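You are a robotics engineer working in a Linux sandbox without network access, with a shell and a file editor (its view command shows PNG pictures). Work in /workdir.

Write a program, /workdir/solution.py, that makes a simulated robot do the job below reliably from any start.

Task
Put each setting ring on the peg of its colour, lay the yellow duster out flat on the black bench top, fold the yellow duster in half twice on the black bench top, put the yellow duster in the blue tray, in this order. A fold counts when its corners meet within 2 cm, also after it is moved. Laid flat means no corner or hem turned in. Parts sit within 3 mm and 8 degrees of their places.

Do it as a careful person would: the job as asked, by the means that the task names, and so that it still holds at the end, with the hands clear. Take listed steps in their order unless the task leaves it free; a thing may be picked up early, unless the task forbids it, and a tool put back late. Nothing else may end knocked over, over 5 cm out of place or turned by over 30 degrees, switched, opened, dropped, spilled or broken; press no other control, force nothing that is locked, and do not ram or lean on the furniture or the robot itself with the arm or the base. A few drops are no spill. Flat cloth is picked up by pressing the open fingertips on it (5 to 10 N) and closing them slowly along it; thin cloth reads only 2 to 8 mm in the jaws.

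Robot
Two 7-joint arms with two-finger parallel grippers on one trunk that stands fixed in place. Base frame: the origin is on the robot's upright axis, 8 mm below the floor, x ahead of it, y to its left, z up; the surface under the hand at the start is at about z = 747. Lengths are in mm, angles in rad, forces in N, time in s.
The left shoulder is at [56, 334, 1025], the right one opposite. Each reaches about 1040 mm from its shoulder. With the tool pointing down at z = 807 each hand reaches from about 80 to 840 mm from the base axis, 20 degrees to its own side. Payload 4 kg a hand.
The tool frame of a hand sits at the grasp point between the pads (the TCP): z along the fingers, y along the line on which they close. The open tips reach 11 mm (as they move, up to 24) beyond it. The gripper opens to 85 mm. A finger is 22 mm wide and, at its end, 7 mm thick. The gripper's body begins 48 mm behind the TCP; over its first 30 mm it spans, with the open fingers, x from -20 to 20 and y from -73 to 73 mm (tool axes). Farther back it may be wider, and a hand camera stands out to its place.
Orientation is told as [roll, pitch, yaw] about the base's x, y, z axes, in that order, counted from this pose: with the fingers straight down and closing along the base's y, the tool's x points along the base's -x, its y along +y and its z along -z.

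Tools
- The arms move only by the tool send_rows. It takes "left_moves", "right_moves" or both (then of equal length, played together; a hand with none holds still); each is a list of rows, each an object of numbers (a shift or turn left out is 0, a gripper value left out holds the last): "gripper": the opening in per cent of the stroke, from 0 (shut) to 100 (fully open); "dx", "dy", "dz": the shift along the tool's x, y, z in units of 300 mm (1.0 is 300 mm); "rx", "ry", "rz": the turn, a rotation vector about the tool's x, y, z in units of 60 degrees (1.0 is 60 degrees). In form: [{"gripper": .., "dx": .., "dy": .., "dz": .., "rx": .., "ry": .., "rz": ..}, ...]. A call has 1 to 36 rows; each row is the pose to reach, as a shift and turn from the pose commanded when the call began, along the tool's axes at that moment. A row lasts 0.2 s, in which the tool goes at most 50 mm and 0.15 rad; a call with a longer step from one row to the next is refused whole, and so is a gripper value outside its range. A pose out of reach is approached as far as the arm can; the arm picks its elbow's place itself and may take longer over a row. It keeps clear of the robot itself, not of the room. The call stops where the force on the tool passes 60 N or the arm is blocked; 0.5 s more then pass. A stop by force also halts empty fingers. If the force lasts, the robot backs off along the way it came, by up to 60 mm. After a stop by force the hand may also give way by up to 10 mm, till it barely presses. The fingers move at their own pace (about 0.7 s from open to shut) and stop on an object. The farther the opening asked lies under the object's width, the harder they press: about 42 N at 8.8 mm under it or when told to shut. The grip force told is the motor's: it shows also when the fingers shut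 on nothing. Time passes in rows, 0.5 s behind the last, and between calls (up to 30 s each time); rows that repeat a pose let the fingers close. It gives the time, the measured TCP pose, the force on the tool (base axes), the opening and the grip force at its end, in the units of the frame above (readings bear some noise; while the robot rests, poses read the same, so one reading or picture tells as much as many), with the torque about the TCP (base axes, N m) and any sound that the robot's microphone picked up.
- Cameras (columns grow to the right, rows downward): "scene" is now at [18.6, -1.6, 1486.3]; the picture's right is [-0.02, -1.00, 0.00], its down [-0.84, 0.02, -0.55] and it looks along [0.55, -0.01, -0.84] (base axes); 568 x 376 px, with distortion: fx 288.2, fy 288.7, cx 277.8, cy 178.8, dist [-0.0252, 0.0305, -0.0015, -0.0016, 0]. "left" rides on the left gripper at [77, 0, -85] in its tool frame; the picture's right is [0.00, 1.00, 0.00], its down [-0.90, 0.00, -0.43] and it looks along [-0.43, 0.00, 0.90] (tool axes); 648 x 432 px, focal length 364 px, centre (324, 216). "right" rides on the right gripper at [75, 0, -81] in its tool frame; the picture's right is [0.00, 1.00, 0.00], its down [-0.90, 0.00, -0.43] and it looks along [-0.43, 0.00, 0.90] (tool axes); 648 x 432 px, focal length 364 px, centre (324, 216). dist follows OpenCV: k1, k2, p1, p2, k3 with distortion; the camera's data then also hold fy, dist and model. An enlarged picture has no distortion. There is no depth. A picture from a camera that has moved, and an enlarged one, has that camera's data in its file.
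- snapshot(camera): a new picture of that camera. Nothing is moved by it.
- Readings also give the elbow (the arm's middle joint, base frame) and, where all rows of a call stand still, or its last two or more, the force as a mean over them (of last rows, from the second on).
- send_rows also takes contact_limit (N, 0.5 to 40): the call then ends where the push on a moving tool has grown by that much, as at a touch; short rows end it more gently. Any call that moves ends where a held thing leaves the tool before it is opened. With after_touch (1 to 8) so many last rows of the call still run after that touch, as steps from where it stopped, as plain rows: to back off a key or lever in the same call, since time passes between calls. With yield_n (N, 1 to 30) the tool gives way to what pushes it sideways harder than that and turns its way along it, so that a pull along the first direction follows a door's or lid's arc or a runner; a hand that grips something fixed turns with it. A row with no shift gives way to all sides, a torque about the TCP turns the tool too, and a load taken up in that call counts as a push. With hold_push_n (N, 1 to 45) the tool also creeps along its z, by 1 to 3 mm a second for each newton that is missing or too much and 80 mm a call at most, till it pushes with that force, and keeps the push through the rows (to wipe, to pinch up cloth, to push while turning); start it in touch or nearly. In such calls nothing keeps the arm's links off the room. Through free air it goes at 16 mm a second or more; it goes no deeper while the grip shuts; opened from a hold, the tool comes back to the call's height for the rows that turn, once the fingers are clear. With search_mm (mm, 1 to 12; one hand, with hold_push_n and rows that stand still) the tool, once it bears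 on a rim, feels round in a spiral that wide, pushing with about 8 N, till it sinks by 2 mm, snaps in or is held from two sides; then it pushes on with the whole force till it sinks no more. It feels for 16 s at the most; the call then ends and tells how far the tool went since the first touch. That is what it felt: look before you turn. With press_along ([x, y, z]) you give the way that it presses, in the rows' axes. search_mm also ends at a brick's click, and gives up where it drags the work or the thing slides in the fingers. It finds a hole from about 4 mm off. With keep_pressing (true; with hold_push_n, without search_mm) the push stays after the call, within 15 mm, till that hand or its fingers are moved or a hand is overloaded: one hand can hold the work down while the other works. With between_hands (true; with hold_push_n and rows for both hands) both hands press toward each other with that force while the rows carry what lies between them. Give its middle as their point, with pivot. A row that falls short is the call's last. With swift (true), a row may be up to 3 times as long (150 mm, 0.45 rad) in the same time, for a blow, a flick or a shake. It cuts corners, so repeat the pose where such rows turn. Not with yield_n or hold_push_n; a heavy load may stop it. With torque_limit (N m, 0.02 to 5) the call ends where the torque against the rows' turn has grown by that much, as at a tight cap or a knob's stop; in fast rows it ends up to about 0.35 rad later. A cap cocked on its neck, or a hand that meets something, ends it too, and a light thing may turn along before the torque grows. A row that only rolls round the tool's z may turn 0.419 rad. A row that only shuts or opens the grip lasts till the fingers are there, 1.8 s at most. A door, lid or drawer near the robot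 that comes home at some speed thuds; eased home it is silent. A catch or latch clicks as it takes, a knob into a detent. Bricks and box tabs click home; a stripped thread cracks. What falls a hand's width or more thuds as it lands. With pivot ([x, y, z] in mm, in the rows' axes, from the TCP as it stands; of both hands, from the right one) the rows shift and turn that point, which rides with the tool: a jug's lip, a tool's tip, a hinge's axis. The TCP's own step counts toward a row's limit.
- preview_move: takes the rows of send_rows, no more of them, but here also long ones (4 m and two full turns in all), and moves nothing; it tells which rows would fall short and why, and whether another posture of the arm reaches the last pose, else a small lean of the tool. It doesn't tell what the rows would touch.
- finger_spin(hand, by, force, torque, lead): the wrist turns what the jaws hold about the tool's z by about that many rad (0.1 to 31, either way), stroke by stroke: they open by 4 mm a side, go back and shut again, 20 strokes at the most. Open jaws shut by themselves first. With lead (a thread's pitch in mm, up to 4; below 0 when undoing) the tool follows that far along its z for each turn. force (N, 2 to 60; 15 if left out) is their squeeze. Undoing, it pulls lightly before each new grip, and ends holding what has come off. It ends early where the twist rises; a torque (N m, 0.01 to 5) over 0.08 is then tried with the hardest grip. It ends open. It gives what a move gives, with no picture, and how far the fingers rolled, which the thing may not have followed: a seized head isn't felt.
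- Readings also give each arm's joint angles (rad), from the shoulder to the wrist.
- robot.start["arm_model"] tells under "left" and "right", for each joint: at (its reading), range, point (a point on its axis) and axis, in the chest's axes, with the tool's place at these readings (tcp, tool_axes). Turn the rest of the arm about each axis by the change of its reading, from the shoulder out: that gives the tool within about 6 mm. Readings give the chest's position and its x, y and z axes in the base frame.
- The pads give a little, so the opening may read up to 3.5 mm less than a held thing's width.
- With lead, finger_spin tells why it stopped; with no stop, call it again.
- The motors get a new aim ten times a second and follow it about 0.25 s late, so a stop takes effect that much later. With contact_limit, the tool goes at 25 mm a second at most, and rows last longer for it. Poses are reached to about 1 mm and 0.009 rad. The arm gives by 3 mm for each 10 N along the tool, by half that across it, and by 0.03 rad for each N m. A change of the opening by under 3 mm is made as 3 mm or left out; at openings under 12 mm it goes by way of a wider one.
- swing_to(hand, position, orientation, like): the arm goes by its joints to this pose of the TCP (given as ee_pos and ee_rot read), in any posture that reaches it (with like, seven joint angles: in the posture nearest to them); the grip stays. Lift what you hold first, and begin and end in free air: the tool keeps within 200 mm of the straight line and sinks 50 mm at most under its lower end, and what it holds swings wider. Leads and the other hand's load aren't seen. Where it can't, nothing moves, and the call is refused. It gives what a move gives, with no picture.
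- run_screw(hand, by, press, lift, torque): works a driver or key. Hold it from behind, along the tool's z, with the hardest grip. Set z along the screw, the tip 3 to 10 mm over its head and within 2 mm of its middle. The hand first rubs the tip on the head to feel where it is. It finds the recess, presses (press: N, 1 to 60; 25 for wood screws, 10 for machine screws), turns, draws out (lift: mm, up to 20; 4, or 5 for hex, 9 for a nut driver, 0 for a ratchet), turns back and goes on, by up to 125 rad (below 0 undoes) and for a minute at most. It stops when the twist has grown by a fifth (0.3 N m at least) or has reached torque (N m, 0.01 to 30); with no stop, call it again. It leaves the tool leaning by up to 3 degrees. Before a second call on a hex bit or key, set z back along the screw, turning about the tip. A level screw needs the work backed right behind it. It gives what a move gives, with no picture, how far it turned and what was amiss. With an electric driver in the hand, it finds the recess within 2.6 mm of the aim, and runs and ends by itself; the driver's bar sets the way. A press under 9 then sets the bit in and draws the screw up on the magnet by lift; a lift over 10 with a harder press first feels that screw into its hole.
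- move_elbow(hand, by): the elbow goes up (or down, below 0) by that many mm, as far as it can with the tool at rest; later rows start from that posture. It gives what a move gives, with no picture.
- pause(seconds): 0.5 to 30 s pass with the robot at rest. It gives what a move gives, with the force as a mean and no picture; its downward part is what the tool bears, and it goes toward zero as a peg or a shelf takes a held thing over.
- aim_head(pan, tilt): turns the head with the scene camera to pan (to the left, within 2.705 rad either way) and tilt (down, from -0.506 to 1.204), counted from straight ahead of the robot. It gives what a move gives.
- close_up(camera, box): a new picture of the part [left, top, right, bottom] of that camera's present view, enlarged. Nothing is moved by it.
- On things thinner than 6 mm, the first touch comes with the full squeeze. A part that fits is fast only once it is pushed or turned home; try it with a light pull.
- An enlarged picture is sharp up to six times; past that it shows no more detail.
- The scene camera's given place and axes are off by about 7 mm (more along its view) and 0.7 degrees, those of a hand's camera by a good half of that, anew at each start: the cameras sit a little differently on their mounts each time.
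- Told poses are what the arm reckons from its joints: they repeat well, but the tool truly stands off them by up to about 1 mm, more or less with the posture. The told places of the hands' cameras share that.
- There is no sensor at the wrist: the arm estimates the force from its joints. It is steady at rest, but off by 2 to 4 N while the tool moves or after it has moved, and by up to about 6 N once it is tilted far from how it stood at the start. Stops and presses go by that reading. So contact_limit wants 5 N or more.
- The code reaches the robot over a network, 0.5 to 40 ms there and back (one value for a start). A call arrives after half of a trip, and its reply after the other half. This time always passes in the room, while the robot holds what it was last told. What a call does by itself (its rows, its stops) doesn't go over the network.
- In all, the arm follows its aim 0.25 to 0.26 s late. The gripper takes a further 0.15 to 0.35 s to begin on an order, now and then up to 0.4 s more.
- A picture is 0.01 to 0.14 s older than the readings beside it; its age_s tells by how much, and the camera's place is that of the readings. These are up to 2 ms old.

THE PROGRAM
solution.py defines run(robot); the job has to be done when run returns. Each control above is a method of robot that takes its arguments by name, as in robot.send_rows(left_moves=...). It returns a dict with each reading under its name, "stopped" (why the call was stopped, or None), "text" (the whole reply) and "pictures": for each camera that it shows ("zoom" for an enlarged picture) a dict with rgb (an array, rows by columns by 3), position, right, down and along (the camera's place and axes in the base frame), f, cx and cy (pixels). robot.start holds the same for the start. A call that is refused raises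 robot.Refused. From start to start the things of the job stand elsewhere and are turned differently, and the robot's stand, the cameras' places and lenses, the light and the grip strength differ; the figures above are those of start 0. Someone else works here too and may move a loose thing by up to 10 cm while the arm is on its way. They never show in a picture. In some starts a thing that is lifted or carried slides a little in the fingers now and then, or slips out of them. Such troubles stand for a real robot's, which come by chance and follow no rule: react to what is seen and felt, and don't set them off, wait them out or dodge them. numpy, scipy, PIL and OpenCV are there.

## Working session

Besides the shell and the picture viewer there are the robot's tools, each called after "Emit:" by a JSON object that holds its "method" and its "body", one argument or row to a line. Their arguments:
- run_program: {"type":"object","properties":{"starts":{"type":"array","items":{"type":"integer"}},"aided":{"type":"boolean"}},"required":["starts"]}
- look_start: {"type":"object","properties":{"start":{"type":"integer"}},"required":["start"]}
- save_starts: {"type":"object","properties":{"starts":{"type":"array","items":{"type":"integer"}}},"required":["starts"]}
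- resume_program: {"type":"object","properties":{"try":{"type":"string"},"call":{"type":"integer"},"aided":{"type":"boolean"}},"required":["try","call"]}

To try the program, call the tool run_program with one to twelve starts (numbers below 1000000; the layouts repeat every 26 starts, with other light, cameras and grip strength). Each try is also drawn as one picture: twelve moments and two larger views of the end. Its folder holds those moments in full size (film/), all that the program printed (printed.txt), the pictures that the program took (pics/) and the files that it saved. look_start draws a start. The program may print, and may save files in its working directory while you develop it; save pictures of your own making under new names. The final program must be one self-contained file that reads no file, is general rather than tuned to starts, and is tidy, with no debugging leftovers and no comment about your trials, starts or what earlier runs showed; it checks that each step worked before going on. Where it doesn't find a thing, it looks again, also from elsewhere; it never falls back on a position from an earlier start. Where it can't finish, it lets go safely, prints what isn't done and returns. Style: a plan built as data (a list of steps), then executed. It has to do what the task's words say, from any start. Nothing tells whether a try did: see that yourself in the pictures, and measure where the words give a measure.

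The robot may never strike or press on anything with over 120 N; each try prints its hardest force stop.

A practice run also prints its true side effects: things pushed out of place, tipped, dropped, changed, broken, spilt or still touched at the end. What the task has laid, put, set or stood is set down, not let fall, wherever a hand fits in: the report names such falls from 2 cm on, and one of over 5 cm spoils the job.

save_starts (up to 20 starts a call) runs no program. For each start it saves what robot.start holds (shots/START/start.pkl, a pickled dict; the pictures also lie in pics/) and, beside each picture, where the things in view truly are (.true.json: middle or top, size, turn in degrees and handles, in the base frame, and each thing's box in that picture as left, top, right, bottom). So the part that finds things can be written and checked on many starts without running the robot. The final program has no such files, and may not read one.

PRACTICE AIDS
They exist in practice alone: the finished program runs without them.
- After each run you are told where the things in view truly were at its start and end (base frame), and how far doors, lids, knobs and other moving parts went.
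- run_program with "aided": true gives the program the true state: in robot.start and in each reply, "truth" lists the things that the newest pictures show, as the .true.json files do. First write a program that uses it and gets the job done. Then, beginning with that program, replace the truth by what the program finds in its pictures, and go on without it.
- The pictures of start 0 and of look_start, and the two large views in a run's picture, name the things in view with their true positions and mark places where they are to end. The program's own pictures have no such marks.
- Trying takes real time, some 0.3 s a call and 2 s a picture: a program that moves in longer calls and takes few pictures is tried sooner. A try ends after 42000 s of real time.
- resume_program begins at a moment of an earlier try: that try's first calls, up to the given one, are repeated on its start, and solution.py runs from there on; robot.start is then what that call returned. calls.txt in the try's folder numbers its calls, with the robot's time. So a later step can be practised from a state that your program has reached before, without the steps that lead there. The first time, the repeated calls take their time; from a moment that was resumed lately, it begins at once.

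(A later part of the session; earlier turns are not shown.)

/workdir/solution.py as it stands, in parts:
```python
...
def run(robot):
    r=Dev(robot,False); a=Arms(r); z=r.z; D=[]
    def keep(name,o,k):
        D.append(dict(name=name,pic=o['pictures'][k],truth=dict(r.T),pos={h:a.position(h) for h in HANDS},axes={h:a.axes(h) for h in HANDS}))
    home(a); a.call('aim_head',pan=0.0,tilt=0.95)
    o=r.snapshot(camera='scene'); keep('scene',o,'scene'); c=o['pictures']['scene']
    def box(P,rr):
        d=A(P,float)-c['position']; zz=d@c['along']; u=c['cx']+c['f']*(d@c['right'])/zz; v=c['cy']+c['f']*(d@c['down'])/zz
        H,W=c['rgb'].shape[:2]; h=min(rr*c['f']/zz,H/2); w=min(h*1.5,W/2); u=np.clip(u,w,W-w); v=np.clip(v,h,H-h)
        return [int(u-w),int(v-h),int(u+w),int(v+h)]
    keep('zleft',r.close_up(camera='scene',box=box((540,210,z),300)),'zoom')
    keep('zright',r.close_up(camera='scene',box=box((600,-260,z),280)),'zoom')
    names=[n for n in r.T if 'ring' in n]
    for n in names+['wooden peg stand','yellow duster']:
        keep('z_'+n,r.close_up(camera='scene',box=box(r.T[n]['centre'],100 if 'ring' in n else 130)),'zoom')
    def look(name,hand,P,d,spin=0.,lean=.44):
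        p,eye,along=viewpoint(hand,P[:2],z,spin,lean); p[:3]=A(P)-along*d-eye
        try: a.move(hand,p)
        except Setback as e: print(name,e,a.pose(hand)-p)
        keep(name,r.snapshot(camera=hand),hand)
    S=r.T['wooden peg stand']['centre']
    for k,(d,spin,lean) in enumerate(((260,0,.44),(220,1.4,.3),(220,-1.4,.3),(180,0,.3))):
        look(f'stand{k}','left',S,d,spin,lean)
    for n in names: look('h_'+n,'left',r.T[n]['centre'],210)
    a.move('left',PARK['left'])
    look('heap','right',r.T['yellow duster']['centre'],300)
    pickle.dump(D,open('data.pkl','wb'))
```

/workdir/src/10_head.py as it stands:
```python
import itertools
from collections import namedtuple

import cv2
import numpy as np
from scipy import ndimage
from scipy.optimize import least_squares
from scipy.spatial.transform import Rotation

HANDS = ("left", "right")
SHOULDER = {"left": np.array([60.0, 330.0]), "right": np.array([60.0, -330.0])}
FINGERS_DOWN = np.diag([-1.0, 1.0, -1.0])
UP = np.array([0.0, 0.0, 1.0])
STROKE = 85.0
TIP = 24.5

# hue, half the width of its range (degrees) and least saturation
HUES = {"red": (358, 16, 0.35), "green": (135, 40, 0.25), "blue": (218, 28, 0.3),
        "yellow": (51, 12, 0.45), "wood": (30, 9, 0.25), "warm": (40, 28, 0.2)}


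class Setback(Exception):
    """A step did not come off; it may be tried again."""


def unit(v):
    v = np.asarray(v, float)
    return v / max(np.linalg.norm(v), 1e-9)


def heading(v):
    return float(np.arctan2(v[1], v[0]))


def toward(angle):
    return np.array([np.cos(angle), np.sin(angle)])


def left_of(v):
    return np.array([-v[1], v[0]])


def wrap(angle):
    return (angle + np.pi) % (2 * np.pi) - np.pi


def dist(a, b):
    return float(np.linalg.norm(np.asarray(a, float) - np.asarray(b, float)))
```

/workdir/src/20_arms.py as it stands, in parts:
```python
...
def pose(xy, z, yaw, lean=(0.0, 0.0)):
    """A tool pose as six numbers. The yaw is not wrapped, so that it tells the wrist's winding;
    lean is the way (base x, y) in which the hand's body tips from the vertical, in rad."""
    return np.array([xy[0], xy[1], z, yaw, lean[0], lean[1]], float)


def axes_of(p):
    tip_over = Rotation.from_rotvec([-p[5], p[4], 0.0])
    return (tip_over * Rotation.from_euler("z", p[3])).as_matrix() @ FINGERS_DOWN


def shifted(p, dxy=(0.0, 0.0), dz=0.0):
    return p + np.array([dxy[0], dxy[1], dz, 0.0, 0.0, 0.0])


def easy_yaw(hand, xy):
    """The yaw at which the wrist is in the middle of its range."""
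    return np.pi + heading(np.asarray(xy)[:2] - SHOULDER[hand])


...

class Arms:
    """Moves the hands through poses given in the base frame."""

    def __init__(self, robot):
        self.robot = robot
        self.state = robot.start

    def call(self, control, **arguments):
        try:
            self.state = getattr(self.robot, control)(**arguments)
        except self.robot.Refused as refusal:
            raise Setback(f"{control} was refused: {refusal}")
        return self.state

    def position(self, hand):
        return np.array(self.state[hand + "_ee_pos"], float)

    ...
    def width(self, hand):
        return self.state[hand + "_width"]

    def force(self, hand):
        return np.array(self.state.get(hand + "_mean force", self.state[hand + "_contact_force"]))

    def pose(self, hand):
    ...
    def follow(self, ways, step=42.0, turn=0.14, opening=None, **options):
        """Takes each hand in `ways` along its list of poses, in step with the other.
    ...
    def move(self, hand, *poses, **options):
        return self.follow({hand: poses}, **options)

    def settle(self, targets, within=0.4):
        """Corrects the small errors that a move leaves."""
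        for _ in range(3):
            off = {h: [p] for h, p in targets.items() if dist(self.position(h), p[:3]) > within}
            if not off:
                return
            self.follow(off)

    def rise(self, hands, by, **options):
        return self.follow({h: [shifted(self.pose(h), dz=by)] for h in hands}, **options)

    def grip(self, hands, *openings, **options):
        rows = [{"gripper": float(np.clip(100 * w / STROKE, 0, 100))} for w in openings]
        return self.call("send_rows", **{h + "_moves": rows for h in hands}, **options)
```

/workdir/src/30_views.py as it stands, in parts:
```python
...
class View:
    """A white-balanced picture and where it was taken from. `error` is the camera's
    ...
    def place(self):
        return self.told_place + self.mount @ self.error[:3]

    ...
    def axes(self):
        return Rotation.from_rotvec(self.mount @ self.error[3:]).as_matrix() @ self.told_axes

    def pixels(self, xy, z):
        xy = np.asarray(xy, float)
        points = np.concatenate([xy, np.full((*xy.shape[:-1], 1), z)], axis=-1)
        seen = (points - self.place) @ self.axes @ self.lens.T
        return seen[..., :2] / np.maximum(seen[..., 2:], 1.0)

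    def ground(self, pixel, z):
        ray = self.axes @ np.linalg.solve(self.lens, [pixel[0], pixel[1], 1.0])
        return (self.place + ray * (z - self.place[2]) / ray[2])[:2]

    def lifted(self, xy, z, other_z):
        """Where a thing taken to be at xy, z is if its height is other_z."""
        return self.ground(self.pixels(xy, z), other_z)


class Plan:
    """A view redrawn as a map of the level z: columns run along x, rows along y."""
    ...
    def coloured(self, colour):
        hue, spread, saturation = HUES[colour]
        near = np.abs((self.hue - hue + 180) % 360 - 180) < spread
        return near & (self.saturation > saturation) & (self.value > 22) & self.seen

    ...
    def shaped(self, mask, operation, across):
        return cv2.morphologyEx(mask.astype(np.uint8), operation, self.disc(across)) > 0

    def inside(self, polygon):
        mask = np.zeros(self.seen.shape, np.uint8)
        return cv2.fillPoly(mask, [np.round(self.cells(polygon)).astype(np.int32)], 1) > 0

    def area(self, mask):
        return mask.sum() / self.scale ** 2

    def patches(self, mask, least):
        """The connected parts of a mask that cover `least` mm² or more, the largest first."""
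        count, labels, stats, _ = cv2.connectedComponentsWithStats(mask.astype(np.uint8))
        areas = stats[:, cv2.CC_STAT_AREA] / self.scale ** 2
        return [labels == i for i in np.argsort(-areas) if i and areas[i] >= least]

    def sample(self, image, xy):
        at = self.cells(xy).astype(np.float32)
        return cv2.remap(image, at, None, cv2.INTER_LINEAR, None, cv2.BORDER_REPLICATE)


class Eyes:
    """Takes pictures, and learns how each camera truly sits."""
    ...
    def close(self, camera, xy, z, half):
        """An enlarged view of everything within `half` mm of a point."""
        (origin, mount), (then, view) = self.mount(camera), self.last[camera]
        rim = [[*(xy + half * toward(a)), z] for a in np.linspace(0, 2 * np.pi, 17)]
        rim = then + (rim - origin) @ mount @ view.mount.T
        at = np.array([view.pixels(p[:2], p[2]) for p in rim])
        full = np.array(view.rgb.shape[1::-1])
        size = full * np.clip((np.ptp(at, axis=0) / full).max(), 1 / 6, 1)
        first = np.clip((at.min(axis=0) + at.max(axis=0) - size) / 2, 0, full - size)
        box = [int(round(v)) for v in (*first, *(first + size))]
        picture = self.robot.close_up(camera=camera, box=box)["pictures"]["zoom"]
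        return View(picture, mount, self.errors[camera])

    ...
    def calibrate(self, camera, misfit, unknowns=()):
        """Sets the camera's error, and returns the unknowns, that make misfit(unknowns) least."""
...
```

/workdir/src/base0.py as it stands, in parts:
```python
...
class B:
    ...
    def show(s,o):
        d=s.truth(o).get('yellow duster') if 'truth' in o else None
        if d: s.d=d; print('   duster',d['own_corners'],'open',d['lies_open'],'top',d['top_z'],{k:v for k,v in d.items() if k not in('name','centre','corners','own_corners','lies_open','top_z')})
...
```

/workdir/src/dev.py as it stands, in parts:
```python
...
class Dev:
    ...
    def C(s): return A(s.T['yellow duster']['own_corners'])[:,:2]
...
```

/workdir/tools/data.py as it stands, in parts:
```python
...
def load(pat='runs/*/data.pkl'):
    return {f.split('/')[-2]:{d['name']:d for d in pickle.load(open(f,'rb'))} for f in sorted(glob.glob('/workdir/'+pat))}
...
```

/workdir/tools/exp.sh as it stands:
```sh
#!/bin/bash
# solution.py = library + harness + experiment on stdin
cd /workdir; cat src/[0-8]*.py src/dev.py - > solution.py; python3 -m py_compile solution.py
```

View /workdir/tmp/a.png

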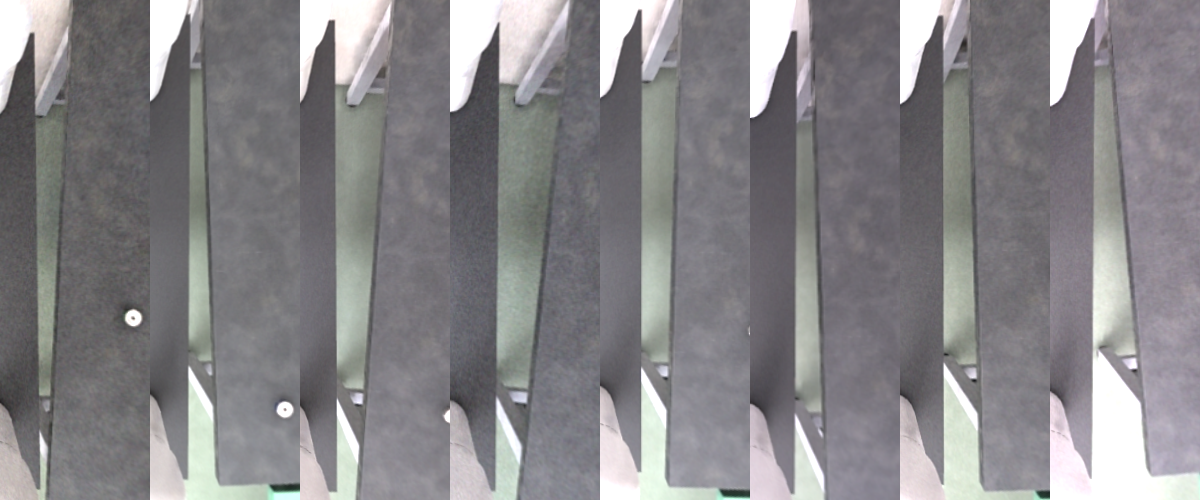

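```bash
cd /workdir; cat > src/40_finding.py <<'E'
# ---------------------------------------------------------------------------------------------
# Finding things in pictures
# ---------------------------------------------------------------------------------------------

Round = namedtuple("Round", "xy radius support")
Ring = namedtuple("Ring", "xy radius bore colour")


def rim_near(plan, xy, radius, slack):
    """The circle along the sharpest edge within `slack` mm of the given one; its support is the
    share of the way round on which that edge was found."""
    ways = toward(np.linspace(0, 2 * np.pi, 120, endpoint=False)).T
    for reach in (slack, min(slack, 1.0)):
        radii = np.arange(max(radius - reach - 0.5, 0), radius + reach + 0.5, 0.05)
        strip = plan.sample(plan.rgb, xy + ways[:, None] * radii[:, None])
        steep = np.linalg.norm(ndimage.gaussian_filter1d(strip, 5, axis=1, order=1), axis=2)
        edge = xy + ways * radii[steep.argmax(axis=1), None]
        fit = least_squares(lambda c: np.linalg.norm(edge - c[:2], axis=1) - c[2],
                            [*xy, np.median(np.linalg.norm(edge - xy, axis=1))],
                            loss="cauchy", f_scale=0.25)
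        xy, radius = fit.x[:2], fit.x[2]
    return Round(xy, radius, float(np.mean(np.abs(fit.fun) < 0.5)))


def as_round(plan, patch):
    return plan.grid[patch].mean(axis=0), np.sqrt(plan.area(patch) / np.pi)


def pale(plan):
    """What is colourless and clearly brighter than the bench about it."""
    dim = cv2.GaussianBlur(plan.rgb.min(axis=2), (0, 0), 0.8)
    bench = ndimage.grey_opening(dim, size=int(48 * plan.scale))
    return (dim > np.minimum(1.3 * bench + 8, bench + 50)) & (plan.saturation < 0.2) & plan.seen


def peg_discs(plan):
    """The coloured discs round the pegs' feet, by colour."""
    wood, discs = plan.coloured("wood"), {}
    for colour in COLOURS:
        mask = pale(plan) if colour == "white" else plan.coloured(colour)
        mask = plan.shaped(ndimage.binary_fill_holes(mask), cv2.MORPH_OPEN, 5)
        for patch in plan.patches(mask, 450):
            xy, radius = as_round(plan, patch)
            border = np.abs(np.linalg.norm(plan.grid - xy, axis=2) - radius - 4) < 2
            if radius < 32 and wood[border].mean() > 0.5 and plan.seen[border].all():
                discs[colour] = rim_near(plan, xy, radius, 2.5)
    return discs


def band_colour(plan, xy, radius):
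    """The colour on the side of a ring that faces the camera; None if it does not show."""
    facing = heading(plan.view.place[:2] - xy)
    side = np.array([[plan.view.lifted(xy + radius * toward(facing + a), plan.z - below, plan.z)
                      for a in np.linspace(-0.7, 0.7, 15)] for below in (5, 7, 9)])
    if np.linalg.norm(side[1] - xy, axis=1).max() < radius + 1.5:
        return None
    share = {c: plan.sample(plan.coloured(c).astype(np.float32), side).mean()
             for c in COLOURS if c != "white"}
    best = max(share, key=share.get)
    return best if share[best] > 0.3 else "white" if share[best] < 0.1 else None


def loose_rings(plan):
    """The rings that lie on the bench: pale, round and with a dark bore."""
    rings, bright = [], pale(plan)
    whole = plan.shaped(ndimage.binary_fill_holes(bright), cv2.MORPH_OPEN, 14)
    for patch in plan.patches(whole, 350):
        middle, size = as_round(plan, patch)
        dark = patch & (plan.value < 0.72 * np.median(plan.value[patch]))
        holes = [as_round(plan, hole) for hole in
                 plan.patches(plan.shaped(dark, cv2.MORPH_OPEN, 3), 12)]
        holes = [(xy, bore) for xy, bore in holes if dist(xy, middle) < 7 and bore < 0.5 * size]
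        if size > 27 or not holes:
            continue
        xy, bore = holes[0]
        outline = patch & ~ndimage.binary_erosion(patch)
        rough = np.percentile(np.linalg.norm(plan.grid[outline] - xy, axis=1), 25)
        rim = rim_near(plan, xy, rough, 1.5)
        if rim.support > 0.55 and dist(rim.xy, xy) < 1.5:
            rings.append(Ring(rim.xy, rim.radius, bore, band_colour(plan, rim.xy, rim.radius)))
    return rings


def front_edge(plan):
    """A point on the bench's front edge and the way from there onto the bench. The top's front
    face shows as a thin dark line."""
    ys = np.arange(-330.0, 331.0, 10.0)
    xs = np.arange(150.0, 420.0)
    found = []
    for slope in np.arange(-0.3, 0.3, 0.004):
        lines = np.stack([xs[:, None] + slope * ys, np.tile(ys, (len(xs), 1))], axis=-1)
        shade = np.log(plan.sample(plan.value, lines) + 5)
        dip = np.median(np.minimum(shade[:-20], shade[20:]) - shade[10:-10], axis=1)
        found.append((dip.max(), xs[10 + dip.argmax()], slope))
    _, x, slope = max(found)
    return np.array([x + 5, 0.0]), unit([1.0, -slope])


def tray_outline(plan):
    """The corners of the tray's rim, from a map of the rim's level."""
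    blue = ndimage.binary_fill_holes(plan.shaped(plan.coloured("blue"), cv2.MORPH_CLOSE, 9))
    for patch in plan.patches(plan.shaped(blue, cv2.MORPH_OPEN, 9), 15000)[:1]:
        eye = plan.view.place
        foot = eye[:2] + (plan.grid - eye[:2]) * (1 - TRAY_HEIGHT / (eye[2] - plan.z + TRAY_HEIGHT))
        patch &= plan.sample(patch.astype(np.float32), foot) > 0.5
        return box_round(plan.grid[patch])
    return None


def box_round(points):
    """The corners of the smallest rectangle round the points, anticlockwise."""
    corners = cv2.boxPoints(cv2.minAreaRect(np.asarray(points, np.float32))).astype(float)
    return corners[np.argsort([heading(c) for c in corners - corners.mean(axis=0)])]


E
python3 - <<'E'
s=open('/workdir/src/10_head.py').read()
s=s.replace('\n# hue,','''
COLOURS = ("white", "blue", "green", "red")
RING_HEIGHT = 14.0
BLOCK_HEIGHT = 18.0
STAND_HEIGHT = 38.0
TRAY_HEIGHT = 25.0

# hue,''')
open('/workdir/src/10_head.py','w').write(s)
E
cat > tmp/t1.py <<'E'
from tools.data import *
import time
np.set_printoptions(precision=1,suppress=True,linewidth=220)
D=load(); globals().update(lib())
for n,d in D.items():
    T=d['scene']['truth']; b=T['black bench top']; z=b['top'][2]
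    V=lambda k:View(d[k]['pic'],np.eye(3),np.zeros(6))
    ex=b['top'][0]-420/np.cos(np.radians(b['yaw']+90))+b['top'][1]*np.tan(np.radians(b['yaw']+90))
    e,u=front_edge(Plan(V('scene'),(350,0),400,z,.7))
    t=tray_outline(Plan(V('zright'),(620,-350),350,z+25,1)); TT=d['heap']['truth']['blue tray']
    print(n,'edge',round(e[0]-ex),round(np.degrees(heading(u))-b['yaw']-90,1),'tray',t.mean(0)-TT['centre'][:2],np.linalg.norm(t-np.roll(t,1,0),axis=1)[:2])
    t0=time.time()
    print('  tile',[(r.colour,round(float(r.radius),1)) for r in loose_rings(Plan(V('zleft'),(600,200),350,z+14,1.5))],list(peg_discs(Plan(V('zleft'),(600,200),350,z+18,1))),round(time.time()-t0,1))
    o=[]
    for c in COLOURS:
        k=c+'-banded setting ring'; P=np.array(T[k]['centre'][:2])
        for pre in 'zh':
            R=[r for r in loose_rings(Plan(V(pre+'_'+k),P,45,z+14,4)) if dist(r.xy,P)<30]
            o.append(f"{pre}{c[0]}:"+(f"{str(R[0].colour)[0]} {R[0].radius:.1f}/{R[0].bore:.1f}" if R else 'MISS'))
    print('  ',*o)
    print('  ',*[ '|'+' '.join(f"{c[0]}{v.radius:.1f}/{v.support:.1f}" for c,v in peg_discs(Plan(V(k),T['wooden peg stand']['centre'],135,z+18,3)).items()) for k in ('z_wooden peg stand','stand0','stand1','stand2','stand3')])
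E
PYTHONPATH=. python3 tmp/t1.py
```

```text
Traceback (most recent call last):
  File "/workdir/tmp/t1.py", line 1, in <module>
    from tools.data import *
  File "/workdir/tools/data.py", line 1, in <module>
    import pickle,glob,sys,numpy as np,cv2
ModuleNotFoundError: No module named 'cv2'
```

```bash
cd /workdir; python3 - < tmp/t1.py
```

```text
027_start0 edge -12 -1.3 tray [-24.6  19.7] [248.2 245.1]
  tile [('red', 19.0), ('green', 15.7), ('white', 12.8), ('blue', 15.1)] ['white', 'blue', 'green', 'red'] 0.9
   zw:w 12.8/3.0 hw:N 12.7/2.7 zb:b 14.8/4.0 hb:N 14.6/3.7 zg:g 15.6/4.5 hg:g 15.7/4.3 zr:r 18.9/6.0 hr:r 18.7/5.7
   |w16.7/1.0 b18.5/0.9 g19.5/0.9 r22.6/0.9 |w17.2/1.0 b18.5/1.0 g19.3/1.0 r22.4/1.0 |w17.0/1.0 b18.3/1.0 g19.2/1.0 r22.3/1.0 |w17.0/1.0 b18.6/1.0 g19.2/1.0 r22.3/0.9 |w17.0/1.0 b18.4/1.0 g19.3/1.0
027_start1 edge -8 0.2 tray [-2.8 -4.3] [256.1 254.5]
  tile [('red', 19.0), ('green', 15.9), ('blue', 14.9), ('white', 12.8)] ['white', 'blue', 'green', 'red'] 0.8
   zw:w 12.8/3.1 hw:N 13.1/2.8 zb:b 14.8/4.1 hb:MISS zg:g 15.7/4.5 hg:N 16.1/4.2 zr:r 18.7/5.9 hr:N 19.1/5.9
   |w13.2/0.4 b18.7/0.9 g19.6/1.0 r22.8/1.0 |w17.4/1.0 b19.0/1.0 g19.8/1.0 r23.0/1.0 |w17.6/1.0 b19.2/1.0 g19.9/1.0 r23.1/1.0 |w17.6/0.9 b18.9/1.0 g19.8/1.0 r23.0/1.0 |w17.5/1.0 b19.2/1.0 g20.0/1.0 r23.1/0.8
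027_start2 edge -14 -0.1 tray [-9.1  3.2] [256.  256.9]
  tile [('red', 19.4), ('green', 16.4), ('blue', 15.4), ('white', 13.4)] ['white', 'blue', 'green', 'red'] 0.8
   zw:w 13.1/3.2 hw:N 12.6/3.0 zb:b 15.1/4.2 hb:N 14.7/3.9 zg:g 16.2/4.7 hg:N 15.7/4.3 zr:r 19.2/6.2 hr:N 18.6/5.8
   |w17.5/0.9 b19.3/1.0 g20.2/0.9 r23.4/0.9 |w17.0/1.0 b18.8/1.0 g19.6/1.0 r22.7/1.0 |w16.8/1.0 b18.5/1.0 g19.4/1.0 |w16.8/1.0 b18.6/1.0 g19.4/1.0 r22.4/0.9 |w18.7/1.0 b18.7/1.0 g19.6/1.0 r22.6/1.0
027_start4 edge 9 -0.1 tray [22.8 10.6] [259.1 261.6]
  tile [('red', 19.6), ('green', 16.3), ('blue', 15.4), ('white', 13.5)] ['white', 'blue', 'green', 'red'] 0.8
   zw:MISS hw:N 13.5/3.0 zb:b 15.2/4.2 hb:N 15.7/4.0 zg:g 16.1/4.7 hg:N 16.6/4.5 zr:r 19.3/6.2 hr:N 19.7/6.0
   |w17.7/0.9 b19.4/0.9 g20.3/0.9 r23.4/0.9 |w17.9/1.0 b19.5/1.0 g20.3/1.0 r23.5/1.0 |w17.9/1.0 b19.7/1.0 g20.5/1.0 r23.7/0.9 |w17.9/1.0 b19.6/1.0 g20.5/1.0 r23.8/1.0 |w18.1/1.0 b19.9/1.0 g20.8/1.0 r24.0/0.9
027_start5 edge -5 -0.4 tray [  2.5 -17.8] [256.3 258. ]
  tile [('red', 18.8), ('blue', 15.0), ('green', 15.9), ('white', 16.7), ('white', 12.8)] ['white', 'blue', 'green', 'red'] 0.9
   zw:w 12.8/3.1 hw:N 12.7/2.7 zb:b 14.9/4.0 hb:N 14.7/3.9 zg:g 15.8/4.5 hg:N 15.6/4.2 zr:r 18.8/5.9 hr:N 18.5/5.7
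   |w14.0/0.4 b18.8/0.9 g19.7/0.9 r22.7/1.0 |w16.9/1.0 b18.6/1.0 g19.4/1.0 r22.5/1.0 |w16.9/1.0 b18.5/1.0 g19.3/1.0 r22.4/1.0 |w17.0/1.0 b18.7/1.0 g19.5/1.0 r22.6/1.0 |w16.8/1.0 b18.5/1.0 g19.4/1.0 r22.4/0.8
027_start6 edge 5 0.4 tray [ 9.9 25.3] [252.2 255.2]
  tile [('red', 19.4), ('white', 13.5), ('green', 16.3), ('blue', 15.5)] ['white', 'blue', 'green', 'red'] 0.8
   zw:MISS hw:N 13.2/3.1 zb:MISS hb:N 15.3/4.0 zg:g 16.0/4.7 hg:N 16.3/4.6 zr:r 19.3/6.1 hr:N 19.3/6.1
   |w17.4/1.0 b19.2/1.0 g20.1/1.0 r23.2/1.0 |w17.6/1.0 b19.4/1.0 g20.4/1.0 r23.5/1.0 |w17.7/1.0 b19.6/1.0 g20.6/1.0 r23.8/0.9 |w17.7/1.0 b19.5/1.0 g20.4/1.0 r23.5/1.0 |w19.6/1.0 b19.6/1.0 g20.6/1.0 r23.8/1.0Traceback (most recent call last):
  File "<stdin>", line 10, in <module>
KeyError: 'blue tray'
```

```bash
cd /workdir; python3 - <<'E'
s=open('/workdir/src/40_finding.py').read()
s=s.replace('''        mask = plan.shaped(ndimage.binary_fill_holes(mask), cv2.MORPH_OPEN, 5)
        for patch in plan.patches(mask, 450):
            xy, radius = as_round(plan, patch)
''','''        mask = plan.shaped(ndimage.binary_fill_holes(mask), cv2.MORPH_OPEN, 7)
        for patch in plan.patches(mask, 400):
            xy, radius = as_round(plan, plan.inside(hull_of(plan.grid[patch])))
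''')
s=s.replace('''                discs[colour] = rim_near(plan, xy, radius, 2.5)
''','''                rim = rim_near(plan, xy, radius, 3.0)
                if rim.support > 0.6:
                    discs[colour] = rim
''')
s=s.replace('''def box_round(points):''','''def hull_of(points):
    return cv2.convexHull(np.asarray(points, np.float32))[:, 0].astype(float)


def box_round(points):''')
open('/workdir/src/40_finding.py','w').write(s)
E
cat > tmp/t2.py <<'E'
from tools.data import *
np.set_printoptions(precision=1,suppress=True,linewidth=220)
D=load(); globals().update(lib())
for n,d in D.items():
    T=d['heap']['truth']; b=T['black bench top']; z=b['top'][2]
    E=Eyes.__new__(Eyes); E.errors={c:np.zeros(6) for c in ('scene','left')}
    H=lambda k:View(d[k]['pic'],d[k]['axes']['left'],E.errors['left'])
    V=lambda k:View(d[k]['pic'],np.eye(3),E.errors['scene'])
    S=[]; C=T['wooden peg stand']['centre']
    for k in range(4):
        v=H(f'stand{k}'); S+=[(v,COLOURS.index(c),v.pixels(r.xy,758)) for c,r in peg_discs(Plan(v,C,135,758,2.5)).items()]
    mis=lambda u:[v.ground(p,u[8])-u[2*i:2*i+2] for v,i,p in S]
    u=E.calibrate('left',mis,C[:2]*4+[758]); P=u[:8].reshape(4,2)
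    print(n[4:],len(S),E.errors['left']*[1,1,1,57,57,57],'res',np.abs(mis(u)).max().round(2),'zd',round(u[8]-z,1),'mid',P.mean(0)-C[:2],'gaps',np.linalg.norm(np.diff(P,axis=0),axis=1))
    v=V('z_wooden peg stand'); M=[(v,v.pixels(r.xy,758),P[COLOURS.index(c)],u[8]) for c,r in peg_discs(Plan(v,C,160,758,2)).items()]
    o=[]
    for c in COLOURS:
        k=c+'-banded setting ring'; Q=np.array(T[k]['centre'][:2])
        R=[r for r in loose_rings(Plan(H('h_'+k),Q,60,z+14,3)) if dist(r.xy,Q)<30]
        v=V('z_'+k); Z=[r for r in loose_rings(Plan(v,Q,80,z+14,3)) if r.colour==c]
        o.append(f"{R[0].xy-Q} r{R[0].radius:.1f}" if R else 'MISS')
        if R and Z: M.append((v,v.pixels(Z[0].xy,z+14),R[0].xy,z+14))
    out=[]
    for MM in (M[:4],M):
        E.calibrate('scene',lambda u:[v.ground(p,zz)-xy for v,p,xy,zz in MM])
        t=tray_outline(Plan(V('zright'),(620,-350),350,z+25,1)); out.append(t.mean(0)-T['tray']['top'][:2])
    print('    ',*o,len(M),'tray',*out)
E
python3 - < tmp/t2.py
```

```text
start0 15 [ 0.   1.6 -0.7  0.3 -0.3 -0. ] res 0.5 zd 17.8 mid [-1.5 -4.7] gaps [49.3 54.2 59.4]
     [0.7 0.6] r12.7 [0.  0.3] r14.7 [2.  2.1] r15.7 [-0.6 -2.6] r18.9 8 tray [3.9 7. ] [2.6 3.8]
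start1 16 [-1.5 -2.9  0.6  0.   0.1 -0. ] res 0.45 zd 18.9 mid [4.9 1.9] gaps [50.2 55.1 60.1]
     [ 1.3 -0.6] r13.1 MISS [-0.4  0.4] r16.0 [0.4 0.4] r19.0 7 tray [ 1.9 -3.5] [ 2.1 -1.4]
start2 15 [-9.3  0.9  0.7  0.3 -0.1 -0.1] res 47.21 zd 20.5 mid [-1.1 -4.9] gaps [48.1 53.  57.9]
     [1.1 0.3] r12.4 [-0.6  0.7] r14.4 [-0.3  0.1] r15.3 [-0.4  0.9] r18.2 8 tray [ 7.8 13.5] [ 2.7 -1.2]
start4 16 [-2.6 -0.8  6.7 -0.2 -0.1 -0. ] res 0.6 zd 16.6 mid [1.4 4.1] gaps [50.8 55.9 61.1]
     [ 0.4 -0.3] r13.1 [ 0.1 -0.6] r15.1 [ 0.2 -0.3] r16.0 [ 0.9 -0.3] r19.0 8 tray [-1.8 -8.1] [ 0.5 -1.3]
start5 16 [ 1.7  2.1 -1.1 -0.1 -0.  -0. ] res 0.23 zd 17.7 mid [ 3.3 -5.1] gaps [49.7 54.6 59.7]
     [ 0.5 -0.7] r12.8 [-0.2 -1.2] r14.9 [ 0.9 -0.9] r15.8 [ 0.3 -1.1] r18.7 8 tray [-2.2  4. ] [-0.1 -0.2]
start6 16 [-4.7 -0.6  5.6  0.1  0.4  0.1] res 41.31 zd 21.0 mid [-2.   3.8] gaps [49.  54.1 59.1]
     [-0.7  0.7] r12.8 [ 0.4 -0.4] r14.7 [-0.1 -0.8] r15.7 [-0.3  0.6] r18.7 8 tray [-2.2  8.6] [ 5.8 -0.1]
start7 16 [ 3.8 -4.   3.8  0.2  0.6  0. ] res 0.18 zd 14.5 mid [-1.3 -5.2] gaps [50.3 55.3 60.2]
     [-0.3 -1.2] r12.7 [0.4 0.1] r14.6 [1.  0.1] r15.6 [0.6 0.1] r18.4 8 tray [-3.1  0.5] [ 1.8 -2.5]
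start8 16 [-5.1  0.2  2.7 -0.2  0.3 -0.1] res 39.69 zd 21.3 mid [3.  5.1] gaps [48.2 53.5 58.3]
     [-0.6  0.7] r12.6 [0.1 1. ] r14.5 [-0.7  0.3] r15.5 [0.5 0.6] r18.3 4 tray [0.1 3.7] [0.1 3.7]
```

```bash
cd /workdir; python3 - <<'E'
s=open('/workdir/src/40_finding.py').read()
s=s.replace('''    for colour in COLOURS:
        mask = pale(plan)''','''    for colour in ("red", "green", "blue", "white"):
        mask = pale(plan)''')
s=s.replace("if rim.support > 0.6:","if rim.support > 0.6 and all(dist(xy, d.xy) > 30 for d in discs.values()):")
a=s.index('def hull_of'); geo=s[a:]; s=s[:a]
open('/workdir/src/40_finding.py','w').write(s)
s=open('/workdir/src/10_head.py').read()
s+=geo+'''def gap(outlines, points):
    """The least distance from the points to the outlines; below 0 if one lies within."""
    return min((-cv2.pointPolygonTest(np.float32(outline), (float(x), float(y)), True)
                for outline in outlines for x, y in np.reshape(points, (-1, 2))), default=1e3)


def circle(xy, radius):
    return xy + radius * toward(np.linspace(0, 2 * np.pi, 16, endpoint=False)).T


'''
s=s.replace('FINGERS_DOWN =','SHOULDER_HEIGHT, UPPER_ARM, FOREARM, HAND_LENGTH = 1025.0, 421.0, 314.0, 310.0\nFINGERS_DOWN =')
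open('/workdir/src/10_head.py','w').write(s)
s=open('/workdir/src/30_views.py').read()
s=s.replace("rim = [[*(xy + half * toward(a)), z] for a in np.linspace(0, 2 * np.pi, 17)]","rim = np.array([[*p, z] for p in circle(xy, half)])")
open('/workdir/src/30_views.py','w').write(s)
s=open('/workdir/src/20_arms.py').read()
s=s.replace('''class Arms:''','''def ease(hand, p):
    """Roughly by how many mm the arm stays within its limits at this pose."""
    fingers = axes_of(p)[:, 2]
    wrist = p[:3] - HAND_LENGTH * fingers
    span = wrist - [*SHOULDER[hand], SHOULDER_HEIGHT]
    reach, line = np.linalg.norm(span), unit(span)
    along = np.clip((FOREARM ** 2 + reach ** 2 - UPPER_ARM ** 2) / (2 * FOREARM * reach), -1, 1)
    forearm = along * line - np.sqrt(1 - along ** 2) * unit(UP - line[2] * line)
    bend = np.arccos(np.clip(forearm @ fingers, -1, 1))
    twist = abs(p[3] - easy_yaw(hand, wrist))
    return min(reach - 260, 728 - reach, 300 * (1.98 - bend), 150 * (2.95 - twist))


class Arms:''')
open('/workdir/src/20_arms.py','w').write(s)
E
cat > src/50_bench.py <<'E'
# ---------------------------------------------------------------------------------------------
# The workplace
# ---------------------------------------------------------------------------------------------

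REST = {"left": pose((330, 400), 1030, np.pi), "right": pose((330, -400), 1030, np.pi)}
REST_JOINTS = {"left": [-0.25, 0.15, 0, 1.9, 0, 1.1, 0], "right": [0.25, 0.15, 0, 1.9, 0, 1.1, 0]}
DISTRICTS = [(x, y) for y in (340, 0, -340) for x in (740, 440)]
CLEAR_HEIGHT = 115.0


class Bench:
    """The robot at its bench, and what it has found out so far."""

    def __init__(self, robot):
        self.arms = Arms(robot)
        self.eyes = Eyes(robot, self.arms)
        self.z = USUAL_BENCH_HEIGHT
        self.front = None
        self.outlines = {}
        self.pegs = {}
        self.rings = {}
        self.landmarks = []
        self.ring_hand = None

    def level(self, height):
        """The TCP's z at which the shut fingertips are that high over the bench."""
        return self.z + TIP + height

    def others(self, *names):
        return [outline for name, outline in self.outlines.items() if name not in names]

    def onto_bench(self, points):
        """How far the nearest of the points lies behind the front edge."""
        point, inward = self.front
        return float(((np.reshape(points, (-1, 2)) - point) @ inward).min())

    def go(self, targets, height=CLEAR_HEIGHT, **options):
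        """Takes hands to poses by way of a height that clears what stands on the bench."""
        def raised(p):
            return shifted(p, dz=max(0.0, self.level(height) - p[2]))

        self.arms.follow({h: [raised(self.arms.pose(h)), raised(p), p]
                          for h, p in targets.items()}, **options)

    def rest(self):
        """Takes both hands out of the way, with the elbows up and the wrists unwound."""
        away = {h: REST[h] for h in HANDS if dist(self.arms.position(h), REST[h][:3]) > 20}
        if away:
            self.go(away)
        for hand in HANDS:
            if np.abs(np.array(self.arms.state[hand + "_joint angles"])[[2, 4, 6]]).max() > 0.9:
                self.unwind(hand)

    def unwind(self, hand):
        self.arms.call("swing_to", hand=hand, position=REST[hand][:3].tolist(),
                       orientation=[0, 0, float(np.pi)], like=REST_JOINTS[hand])

    def look_down(self, hand, xy, distance, spin=0.0):
        """Points a hand's camera at a place, from as nearly the wanted side as the arm can."""
        seat, sight = self.eyes.seat(hand)
        choices = []
        for lean, turn in itertools.product(np.arange(-0.3, 0.8, 0.15), (0, -0.5, 0.5, -1.2, 1.2, 2.4)):
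            p = pose(xy, self.z, easy_yaw(hand, xy) + spin + turn,
                     lean * unit(SHOULDER[hand] - xy))
            p[:3] -= axes_of(p) @ (seat + distance * sight)
            p[2] = max(p[2], self.level(CLEAR_HEIGHT - 15))
            choices.append((min(ease(hand, p), 45) - 8 * abs(lean - 0.2) - 8 * abs(turn), p))
        self.go({hand: max(choices, key=lambda c: c[0])[1]})
        return self.eyes.whole(hand)

    def search(self, near=None):
        """Pictures of the bench, part by part: by the head first, then by the hands."""
        districts = sorted(map(np.array, DISTRICTS), key=lambda d: 0 if near is None else dist(d, near))
        self.rest()
        for xy in districts:
            yield self.eyes.close("scene", xy, self.z, 240), xy
        for xy in districts:
            hand = "left" if xy[1] >= 0 else "right"
            yield self.look_down(hand, xy, 420), xy
            self.rest()

    def note_pegs(self, pegs):
        self.pegs = pegs
        ends = [pegs[COLOURS[0]], pegs[COLOURS[-1]]]
        along = unit(ends[1].xy - ends[0].xy)
        half = max(peg.radius for peg in pegs.values()) + 9
        self.outlines["stand"] = hull_of([end.xy + s * (end.radius + 6) * along + t * half * left_of(along)
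                                          for end, s in zip(ends, (-1, 1)) for t in (-1, 1)])


def get_ready(bench):
    for hand in HANDS:
        bench.unwind(hand)
    bench.arms.call("aim_head", pan=0.0, tilt=0.95)
    bench.front = front_edge(Plan(bench.eyes.whole("scene"), (350, 0), 400, bench.z, 0.7))


def feel_bench(bench):
    """Measures the bench's height by touching it, with each hand, where it is bare."""
    plan = Plan(bench.eyes.whole("scene"), (550, 0), 450, bench.z, 0.5)
    shade = plan.value / np.median(plan.value)
    bare = (plan.saturation < 0.3) & (shade < 1.5) & (shade > 0.6)
    room = ndimage.distance_transform_edt(bare).astype(np.float32) / plan.scale
    arms, heights = bench.arms, []
    for hand in HANDS:
        side = np.sign(SHOULDER[hand][1])
        spots = np.array([[(x, side * y) for x in range(400, 600, 25) for y in range(0, 350, 25)
                           if bench.onto_bench((x, y)) > 80]], float)
        xy = spots[0, plan.sample(room, spots).argmax()]
        over = pose(xy, bench.level(35), easy_yaw(hand, xy))
        bench.go({hand: over}, opening=0)
        if not arms.move(hand, shifted(over, dz=-80), step=4, contact_limit=6):
            raise Setback("the bench was not felt")
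        arms.grip([hand], *[0] * 5, hold_push_n=6)
        heights.append(arms.position(hand)[2] - TIP)
        bench.rest()
    bench.z = np.mean(heights) if np.ptp(heights) < 3 else min(heights)


def find_stand(bench):
    """Finds the pegs and measures them from several sides, which calibrates the hand's camera."""
    z = bench.z + BLOCK_HEIGHT
    for view, xy in bench.search():
        discs = peg_discs(Plan(view, xy, 300, z))
        if len(discs) >= 2:
            break
    else:
        raise Setback("the peg stand was not found")
    middle = np.mean([disc.xy for disc in discs.values()], axis=0)
    bench.rest()
    from_head = Plan(bench.eyes.close("scene", middle, z, 170), middle, 190, z, 2)
    hand = bench.ring_hand = min(HANDS, key=lambda h: dist(SHOULDER[h], middle))
    out, sightings, radii = unit(middle - SHOULDER[hand]), [], {}
    for spin, ahead, aside, distance in ((0, 0, 0, 290), (1.5, -50, 0, 240), (0, -20, 60, 240),
                                         (0, -20, -60, 240), (-1.5, -50, 0, 240)):
        view = bench.look_down(hand, middle + ahead * out + aside * left_of(out), distance, spin)
        discs = peg_discs(Plan(view, middle, 180, z, 2))
        sightings += [(view, COLOURS.index(c), view.pixels(d.xy, z)) for c, d in discs.items()]
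        radii.update({c: d.radius for c, d in discs.items()})
        if len(discs) == len(COLOURS):
            middle = np.mean([disc.xy for disc in discs.values()], axis=0)

    def misfit(pegs):
        return [view.ground(pixel, z) - pegs[2 * i:2 * i + 2] for view, i, pixel in sightings]

    if len(radii) < len(COLOURS) or len(sightings) < 12:
        raise Setback("the pegs were not seen well enough")
    pegs = bench.eyes.calibrate(hand, misfit, np.tile(middle, len(COLOURS)))
    if np.percentile(np.abs(misfit(pegs)), 90) > 1.5:
        raise Setback("the pictures of the pegs disagree")
    bench.note_pegs({c: Round(pegs[2 * i:2 * i + 2], radii[c], 1.0) for i, c in enumerate(COLOURS)})
    bench.landmarks = [(from_head.view, from_head.view.pixels(d.xy, z), bench.pegs[c].xy, z)
                       for c, d in peg_discs(from_head).items()]
    calibrate_head(bench)


def calibrate_head(bench):
    """Fits the head's camera to the things that the hand's camera has measured as well."""
    def misfit(_):
        return [view.ground(pixel, z) - xy for view, pixel, xy, z in bench.landmarks]

    if bench.landmarks:
        bench.eyes.calibrate("scene", misfit)


def find_tray(bench):
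    z = bench.z + TRAY_HEIGHT
    for view, xy in bench.search(near=(600, -400)):
        rough = tray_outline(Plan(view, xy, 400, z, 0.6))
        if rough is None:
            continue
        for _ in range(2):
            middle = rough.mean(axis=0)
            hand = min(HANDS, key=lambda h: dist(SHOULDER[h], middle))
            bench.arms.grip([hand], 0)
            plan = Plan(bench.look_down(hand, middle + 45 * unit(SHOULDER[hand] - middle), 480),
                        middle, 320, z)
            rough = tray_outline(plan)
            if rough is None:
                break
            if dist(rough.mean(axis=0), middle) < 35:
                bench.outlines["tray"] = rough
                return
    raise Setback("the blue tray was not found")


E
cat > src/60_rings.py <<'E'
# ---------------------------------------------------------------------------------------------
# The setting rings
# ---------------------------------------------------------------------------------------------

Hold = namedtuple("Hold", "lean take_yaw put_yaw")


def rings_in(bench, view, xy, half, scale):
    rings = loose_rings(Plan(view, xy, half, bench.z + RING_HEIGHT, scale))
    return [ring for ring in rings if gap([bench.outlines["stand"]], ring.xy) > 0]


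def note_ring(bench, colour, ring, view):
    bench.rings[colour] = ring, view, view.pixels(ring.xy, bench.z + RING_HEIGHT)
    bench.outlines[colour] = circle(ring.xy, ring.radius)


def find_rings(bench, *colours):
    """Looks over the bench till the loose rings of these colours are found."""
    missing = set(colours)
    for view, xy in bench.search():
        for ring in rings_in(bench, view, xy, 270, 1.6):
            if ring.colour:
                note_ring(bench, ring.colour, ring, view)
                missing.discard(ring.colour)
        if not missing:
            return
    raise Setback(f"no loose {' or '.join(sorted(missing))} ring was found")


def ring_pose(xy, foot, yaw, lean):
    """The pose in which the pads are round a ring that stands at xy on the level `foot`."""
    p = pose(xy, foot + 1.5 + 11 * np.sin(lean), yaw, lean * toward(yaw))
    p[:3] -= TIP * axes_of(p)[:, 2]
    return shifted(p, -5 * np.sin(lean) * toward(yaw))


def choose_hold(bench, colour, ring):
    """How to hold a ring so that the fingers have room and the arm reaches ring and peg."""
    hand, peg = bench.ring_hand, bench.pegs[colour]
    neighbours = [circle(p.xy, p.radius - 4) for c, p in bench.pegs.items() if c != colour]

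    def best_yaw(xy, foot, lean, obstacles):
        def merit(yaw):
            fingers = [xy + side * (ring.radius + out) * left_of(toward(yaw))
                       for side in (-1, 1) for out in (12, 32)]
            p = ring_pose(xy, foot, yaw, lean)
            reach = min(ease(hand, p), ease(hand, shifted(p, dz=CLEAR_HEIGHT)))
            return (min(reach, 45) + 5 * min(reach, 10) + 3 * min(gap(obstacles, fingers), 25)
                    - 2 * abs(yaw - easy_yaw(hand, xy)))

        return max((merit(yaw), yaw) for yaw in easy_yaw(hand, xy) + np.linspace(-2.7, 2.7, 55))

    holds = []
    for lean in np.arange(0, 0.8, 0.1):
        take, take_yaw = best_yaw(ring.xy, bench.z, lean, bench.others(colour))
        put, put_yaw = best_yaw(peg.xy, bench.z + BLOCK_HEIGHT, lean, neighbours)
        holds.append((take + put - 25 * lean, Hold(lean, take_yaw, put_yaw)))
    return max(holds)[1]


def hover_over_ring(bench, colour):
    """Brings the open fingers over the ring, following it if it has been moved."""
    hand = bench.ring_hand
    ring, first_view, pixel = bench.rings[colour]
    hold, heights = choose_hold(bench, colour, ring), [95, 30]
    for _ in range(8):
        over = ring_pose(ring.xy, bench.z + heights[0], hold.take_yaw, hold.lean)
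        direct = dist(bench.arms.position(hand)[:2], over[:2]) < 20
        bench.go({hand: over}, 0 if direct else CLEAR_HEIGHT, opening=2 * ring.radius + 16)
        view = bench.eyes.whole(hand)
        near = rings_in(bench, view, ring.xy, 150, 2.5)
        same = [r for r in near if r.colour == colour
                or (r.colour is None and abs(r.radius - ring.radius) < 0.7)]
        for other in near:
            if other.colour not in (None, colour):
                bench.outlines[other.colour] = circle(other.xy, other.radius)
        if not same:
            raise Setback(f"the {colour} ring is no longer where it was seen")
        moved, ring = dist(same[0].xy, ring.xy), same[0]
        if moved > (15 if len(heights) == 2 else 5):
            hold, heights = choose_hold(bench, colour, ring), [95, 30]
        elif len(heights) == 2:
            heights.pop(0)
        else:
            top = bench.z + RING_HEIGHT
            if dist(first_view.ground(pixel, top), ring.xy) < 12:
                bench.landmarks.append((first_view, pixel, ring.xy, top))
            return ring, hold
    raise Setback(f"the {colour} ring does not stay in one place")


def line_up(bench, colour, ring, hold, offset):
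    """Sees the held ring and its peg in one picture, and returns the pose that seats the ring.
    `offset` is where the ring's top is expected, in the tool's axes."""
    arms, hand, foot = bench.arms, bench.ring_hand, bench.z + BLOCK_HEIGHT
    peg = bench.pegs[colour]
    seated = ring_pose(peg.xy, foot, hold.put_yaw, hold.lean)
    beside = shifted(seated, 22 * toward(hold.put_yaw), STAND_HEIGHT - BLOCK_HEIGHT + 8)
    way = np.linspace(arms.position(hand)[:2], beside[:2], 20)
    low = gap([bench.outlines["duster"]], way) > 70
    bench.go({hand: beside}, STAND_HEIGHT + 10 if low else CLEAR_HEIGHT, step=30)
    view = bench.eyes.whole(hand)
    top = arms.position(hand) + arms.axes(hand) @ offset
    held = rim_near(Plan(view, top, 40, top[2], 5), top[:2], ring.radius, 4.0)
    disc = peg_discs(Plan(view, peg.xy, 45, foot, 4)).get(colour)
    disc = disc or rim_near(Plan(view, peg.xy, 45, foot, 4), peg.xy, peg.radius, 3.0)
    DBG('held', held.xy - top[:2], held.radius - ring.radius, held.support, 'disc', disc.xy - peg.xy, disc.radius - peg.radius, disc.support)
    if held.support < 0.5 or abs(held.radius - ring.radius) > 1.0:
        raise Setback(f"the {colour} ring has shifted in the fingers")
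    if disc.support < 0.5 or dist(disc.xy, peg.xy) > 4:
        bench.pegs = {}
        raise Setback("the peg stand is no longer where it was seen")
    seated = arms.pose(hand)
    return shifted(seated, disc.xy - held.xy, foot + RING_HEIGHT - top[2])


def slide_on(bench, seated):
    """Lowers the held ring over the peg till it stands on the block."""
    arms, hand = bench.arms, bench.ring_hand
    above = shifted(seated, dz=STAND_HEIGHT - BLOCK_HEIGHT + 3)
    arms.move(hand, shifted(above, dz=5), above)
    arms.settle({hand: above})
    arms.move(hand, shifted(seated, dz=0.5), step=2.5, contact_limit=7)
    DBG('slide', arms.position(hand) - seated[:3], arms.force(hand))
    if arms.position(hand)[2] > seated[2] + 3:
        arms.call("send_rows", **{hand + "_moves": [{}] * 3}, hold_push_n=8, search_mm=4)
        DBG('search', arms.position(hand) - seated[:3], arms.force(hand))
    if arms.position(hand)[2] > seated[2] + 6:
        arms.move(hand, shifted(above, dz=8))
        raise Setback("the ring did not go down the peg")


def sits_on_peg(bench, view, colour, radius):
    peg = bench.pegs[colour]
    rim = rim_near(Plan(view, peg.xy, 40, bench.z + BLOCK_HEIGHT + RING_HEIGHT, 4), peg.xy, radius, 2.5)
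    DBG('sits', colour, rim.xy - peg.xy, rim.radius - radius, rim.support)
    return rim.support > 0.5 and dist(rim.xy, peg.xy) < 3 and abs(rim.radius - radius) < 1.2


def put_ring(bench, colour):
    if not bench.pegs:
        find_stand(bench)
    if colour not in bench.rings:
        find_rings(bench, colour)
    arms, hand = bench.arms, bench.ring_hand
    try:
        ring, hold = hover_over_ring(bench, colour)
    finally:
        del bench.rings[colour], bench.outlines[colour]
    DBG(colour, ring, hold)
    round_it = ring_pose(ring.xy, bench.z, hold.take_yaw, hold.lean)
    if arms.move(hand, shifted(round_it, dz=20), round_it, step=5, contact_limit=8):
        if arms.position(hand)[2] > round_it[2] + 3:
            raise Setback(f"the fingers met something beside the {colour} ring")
    arms.grip([hand], 2 * ring.radius + 3, 2 * ring.radius - 10, 2 * ring.radius - 10)
    DBG('width', arms.width(hand))
    if abs(arms.width(hand) + 1.5 - 2 * ring.radius) > 4:
        raise Setback(f"the {colour} ring is not in the fingers")
    offset = arms.axes(hand).T @ ([*ring.xy, bench.z + RING_HEIGHT] - arms.position(hand)) * [1, 0, 1]
    slide_on(bench, line_up(bench, colour, ring, hold, offset))
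    arms.grip([hand], 2 * ring.radius + 10)
    arms.rise([hand], 45, step=20)
    if not sits_on_peg(bench, bench.eyes.whole(hand), colour, ring.radius):
        raise Setback(f"the {colour} ring is not seen on its peg")


E
cat > src/70_cloth.py <<'E'
def find_duster(bench):
    for view, xy in bench.search(near=(740, 0)):
        plan = Plan(view, xy, 400, bench.z + 10, 0.6)
        for patch in plan.patches(plan.shaped(plan.coloured("yellow"), cv2.MORPH_CLOSE, 15), 6000)[:1]:
            bench.outlines["duster"] = hull_of(plan.grid[patch])
            return
    raise Setback("the yellow duster was not found")


E
cat >> src/dev.py <<'E'
def DBG(*a):
    np.set_printoptions(precision=1,suppress=True,linewidth=200,legacy='1.25')
    f=lambda x: round(float(x),2) if isinstance(x,(float,np.floating)) else tuple(map(f,x)) if isinstance(x,tuple) else x
    print(*map(f,a))
E
tools/exp.sh <<'E'
def run(robot):
    r=Dev(robot,False); b=Bench(r)
    get_ready(b); feel_bench(b); DBG('z',b.z); find_duster(b); find_stand(b); DBG(b.eyes.errors['left']*[1,1,1,57,57,57],np.linalg.norm(np.diff([p.xy for p in b.pegs.values()],axis=0),axis=1))
    find_tray(b); DBG('tray',b.outlines['tray'].mean(0)); find_rings(b,*COLOURS)
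    for c in COLOURS:
        for k in range(2):
            try: put_ring(b,c); break
            except Setback as e: print('SETBACK',e)
    b.rest()
E
```

```text
(no output)
```

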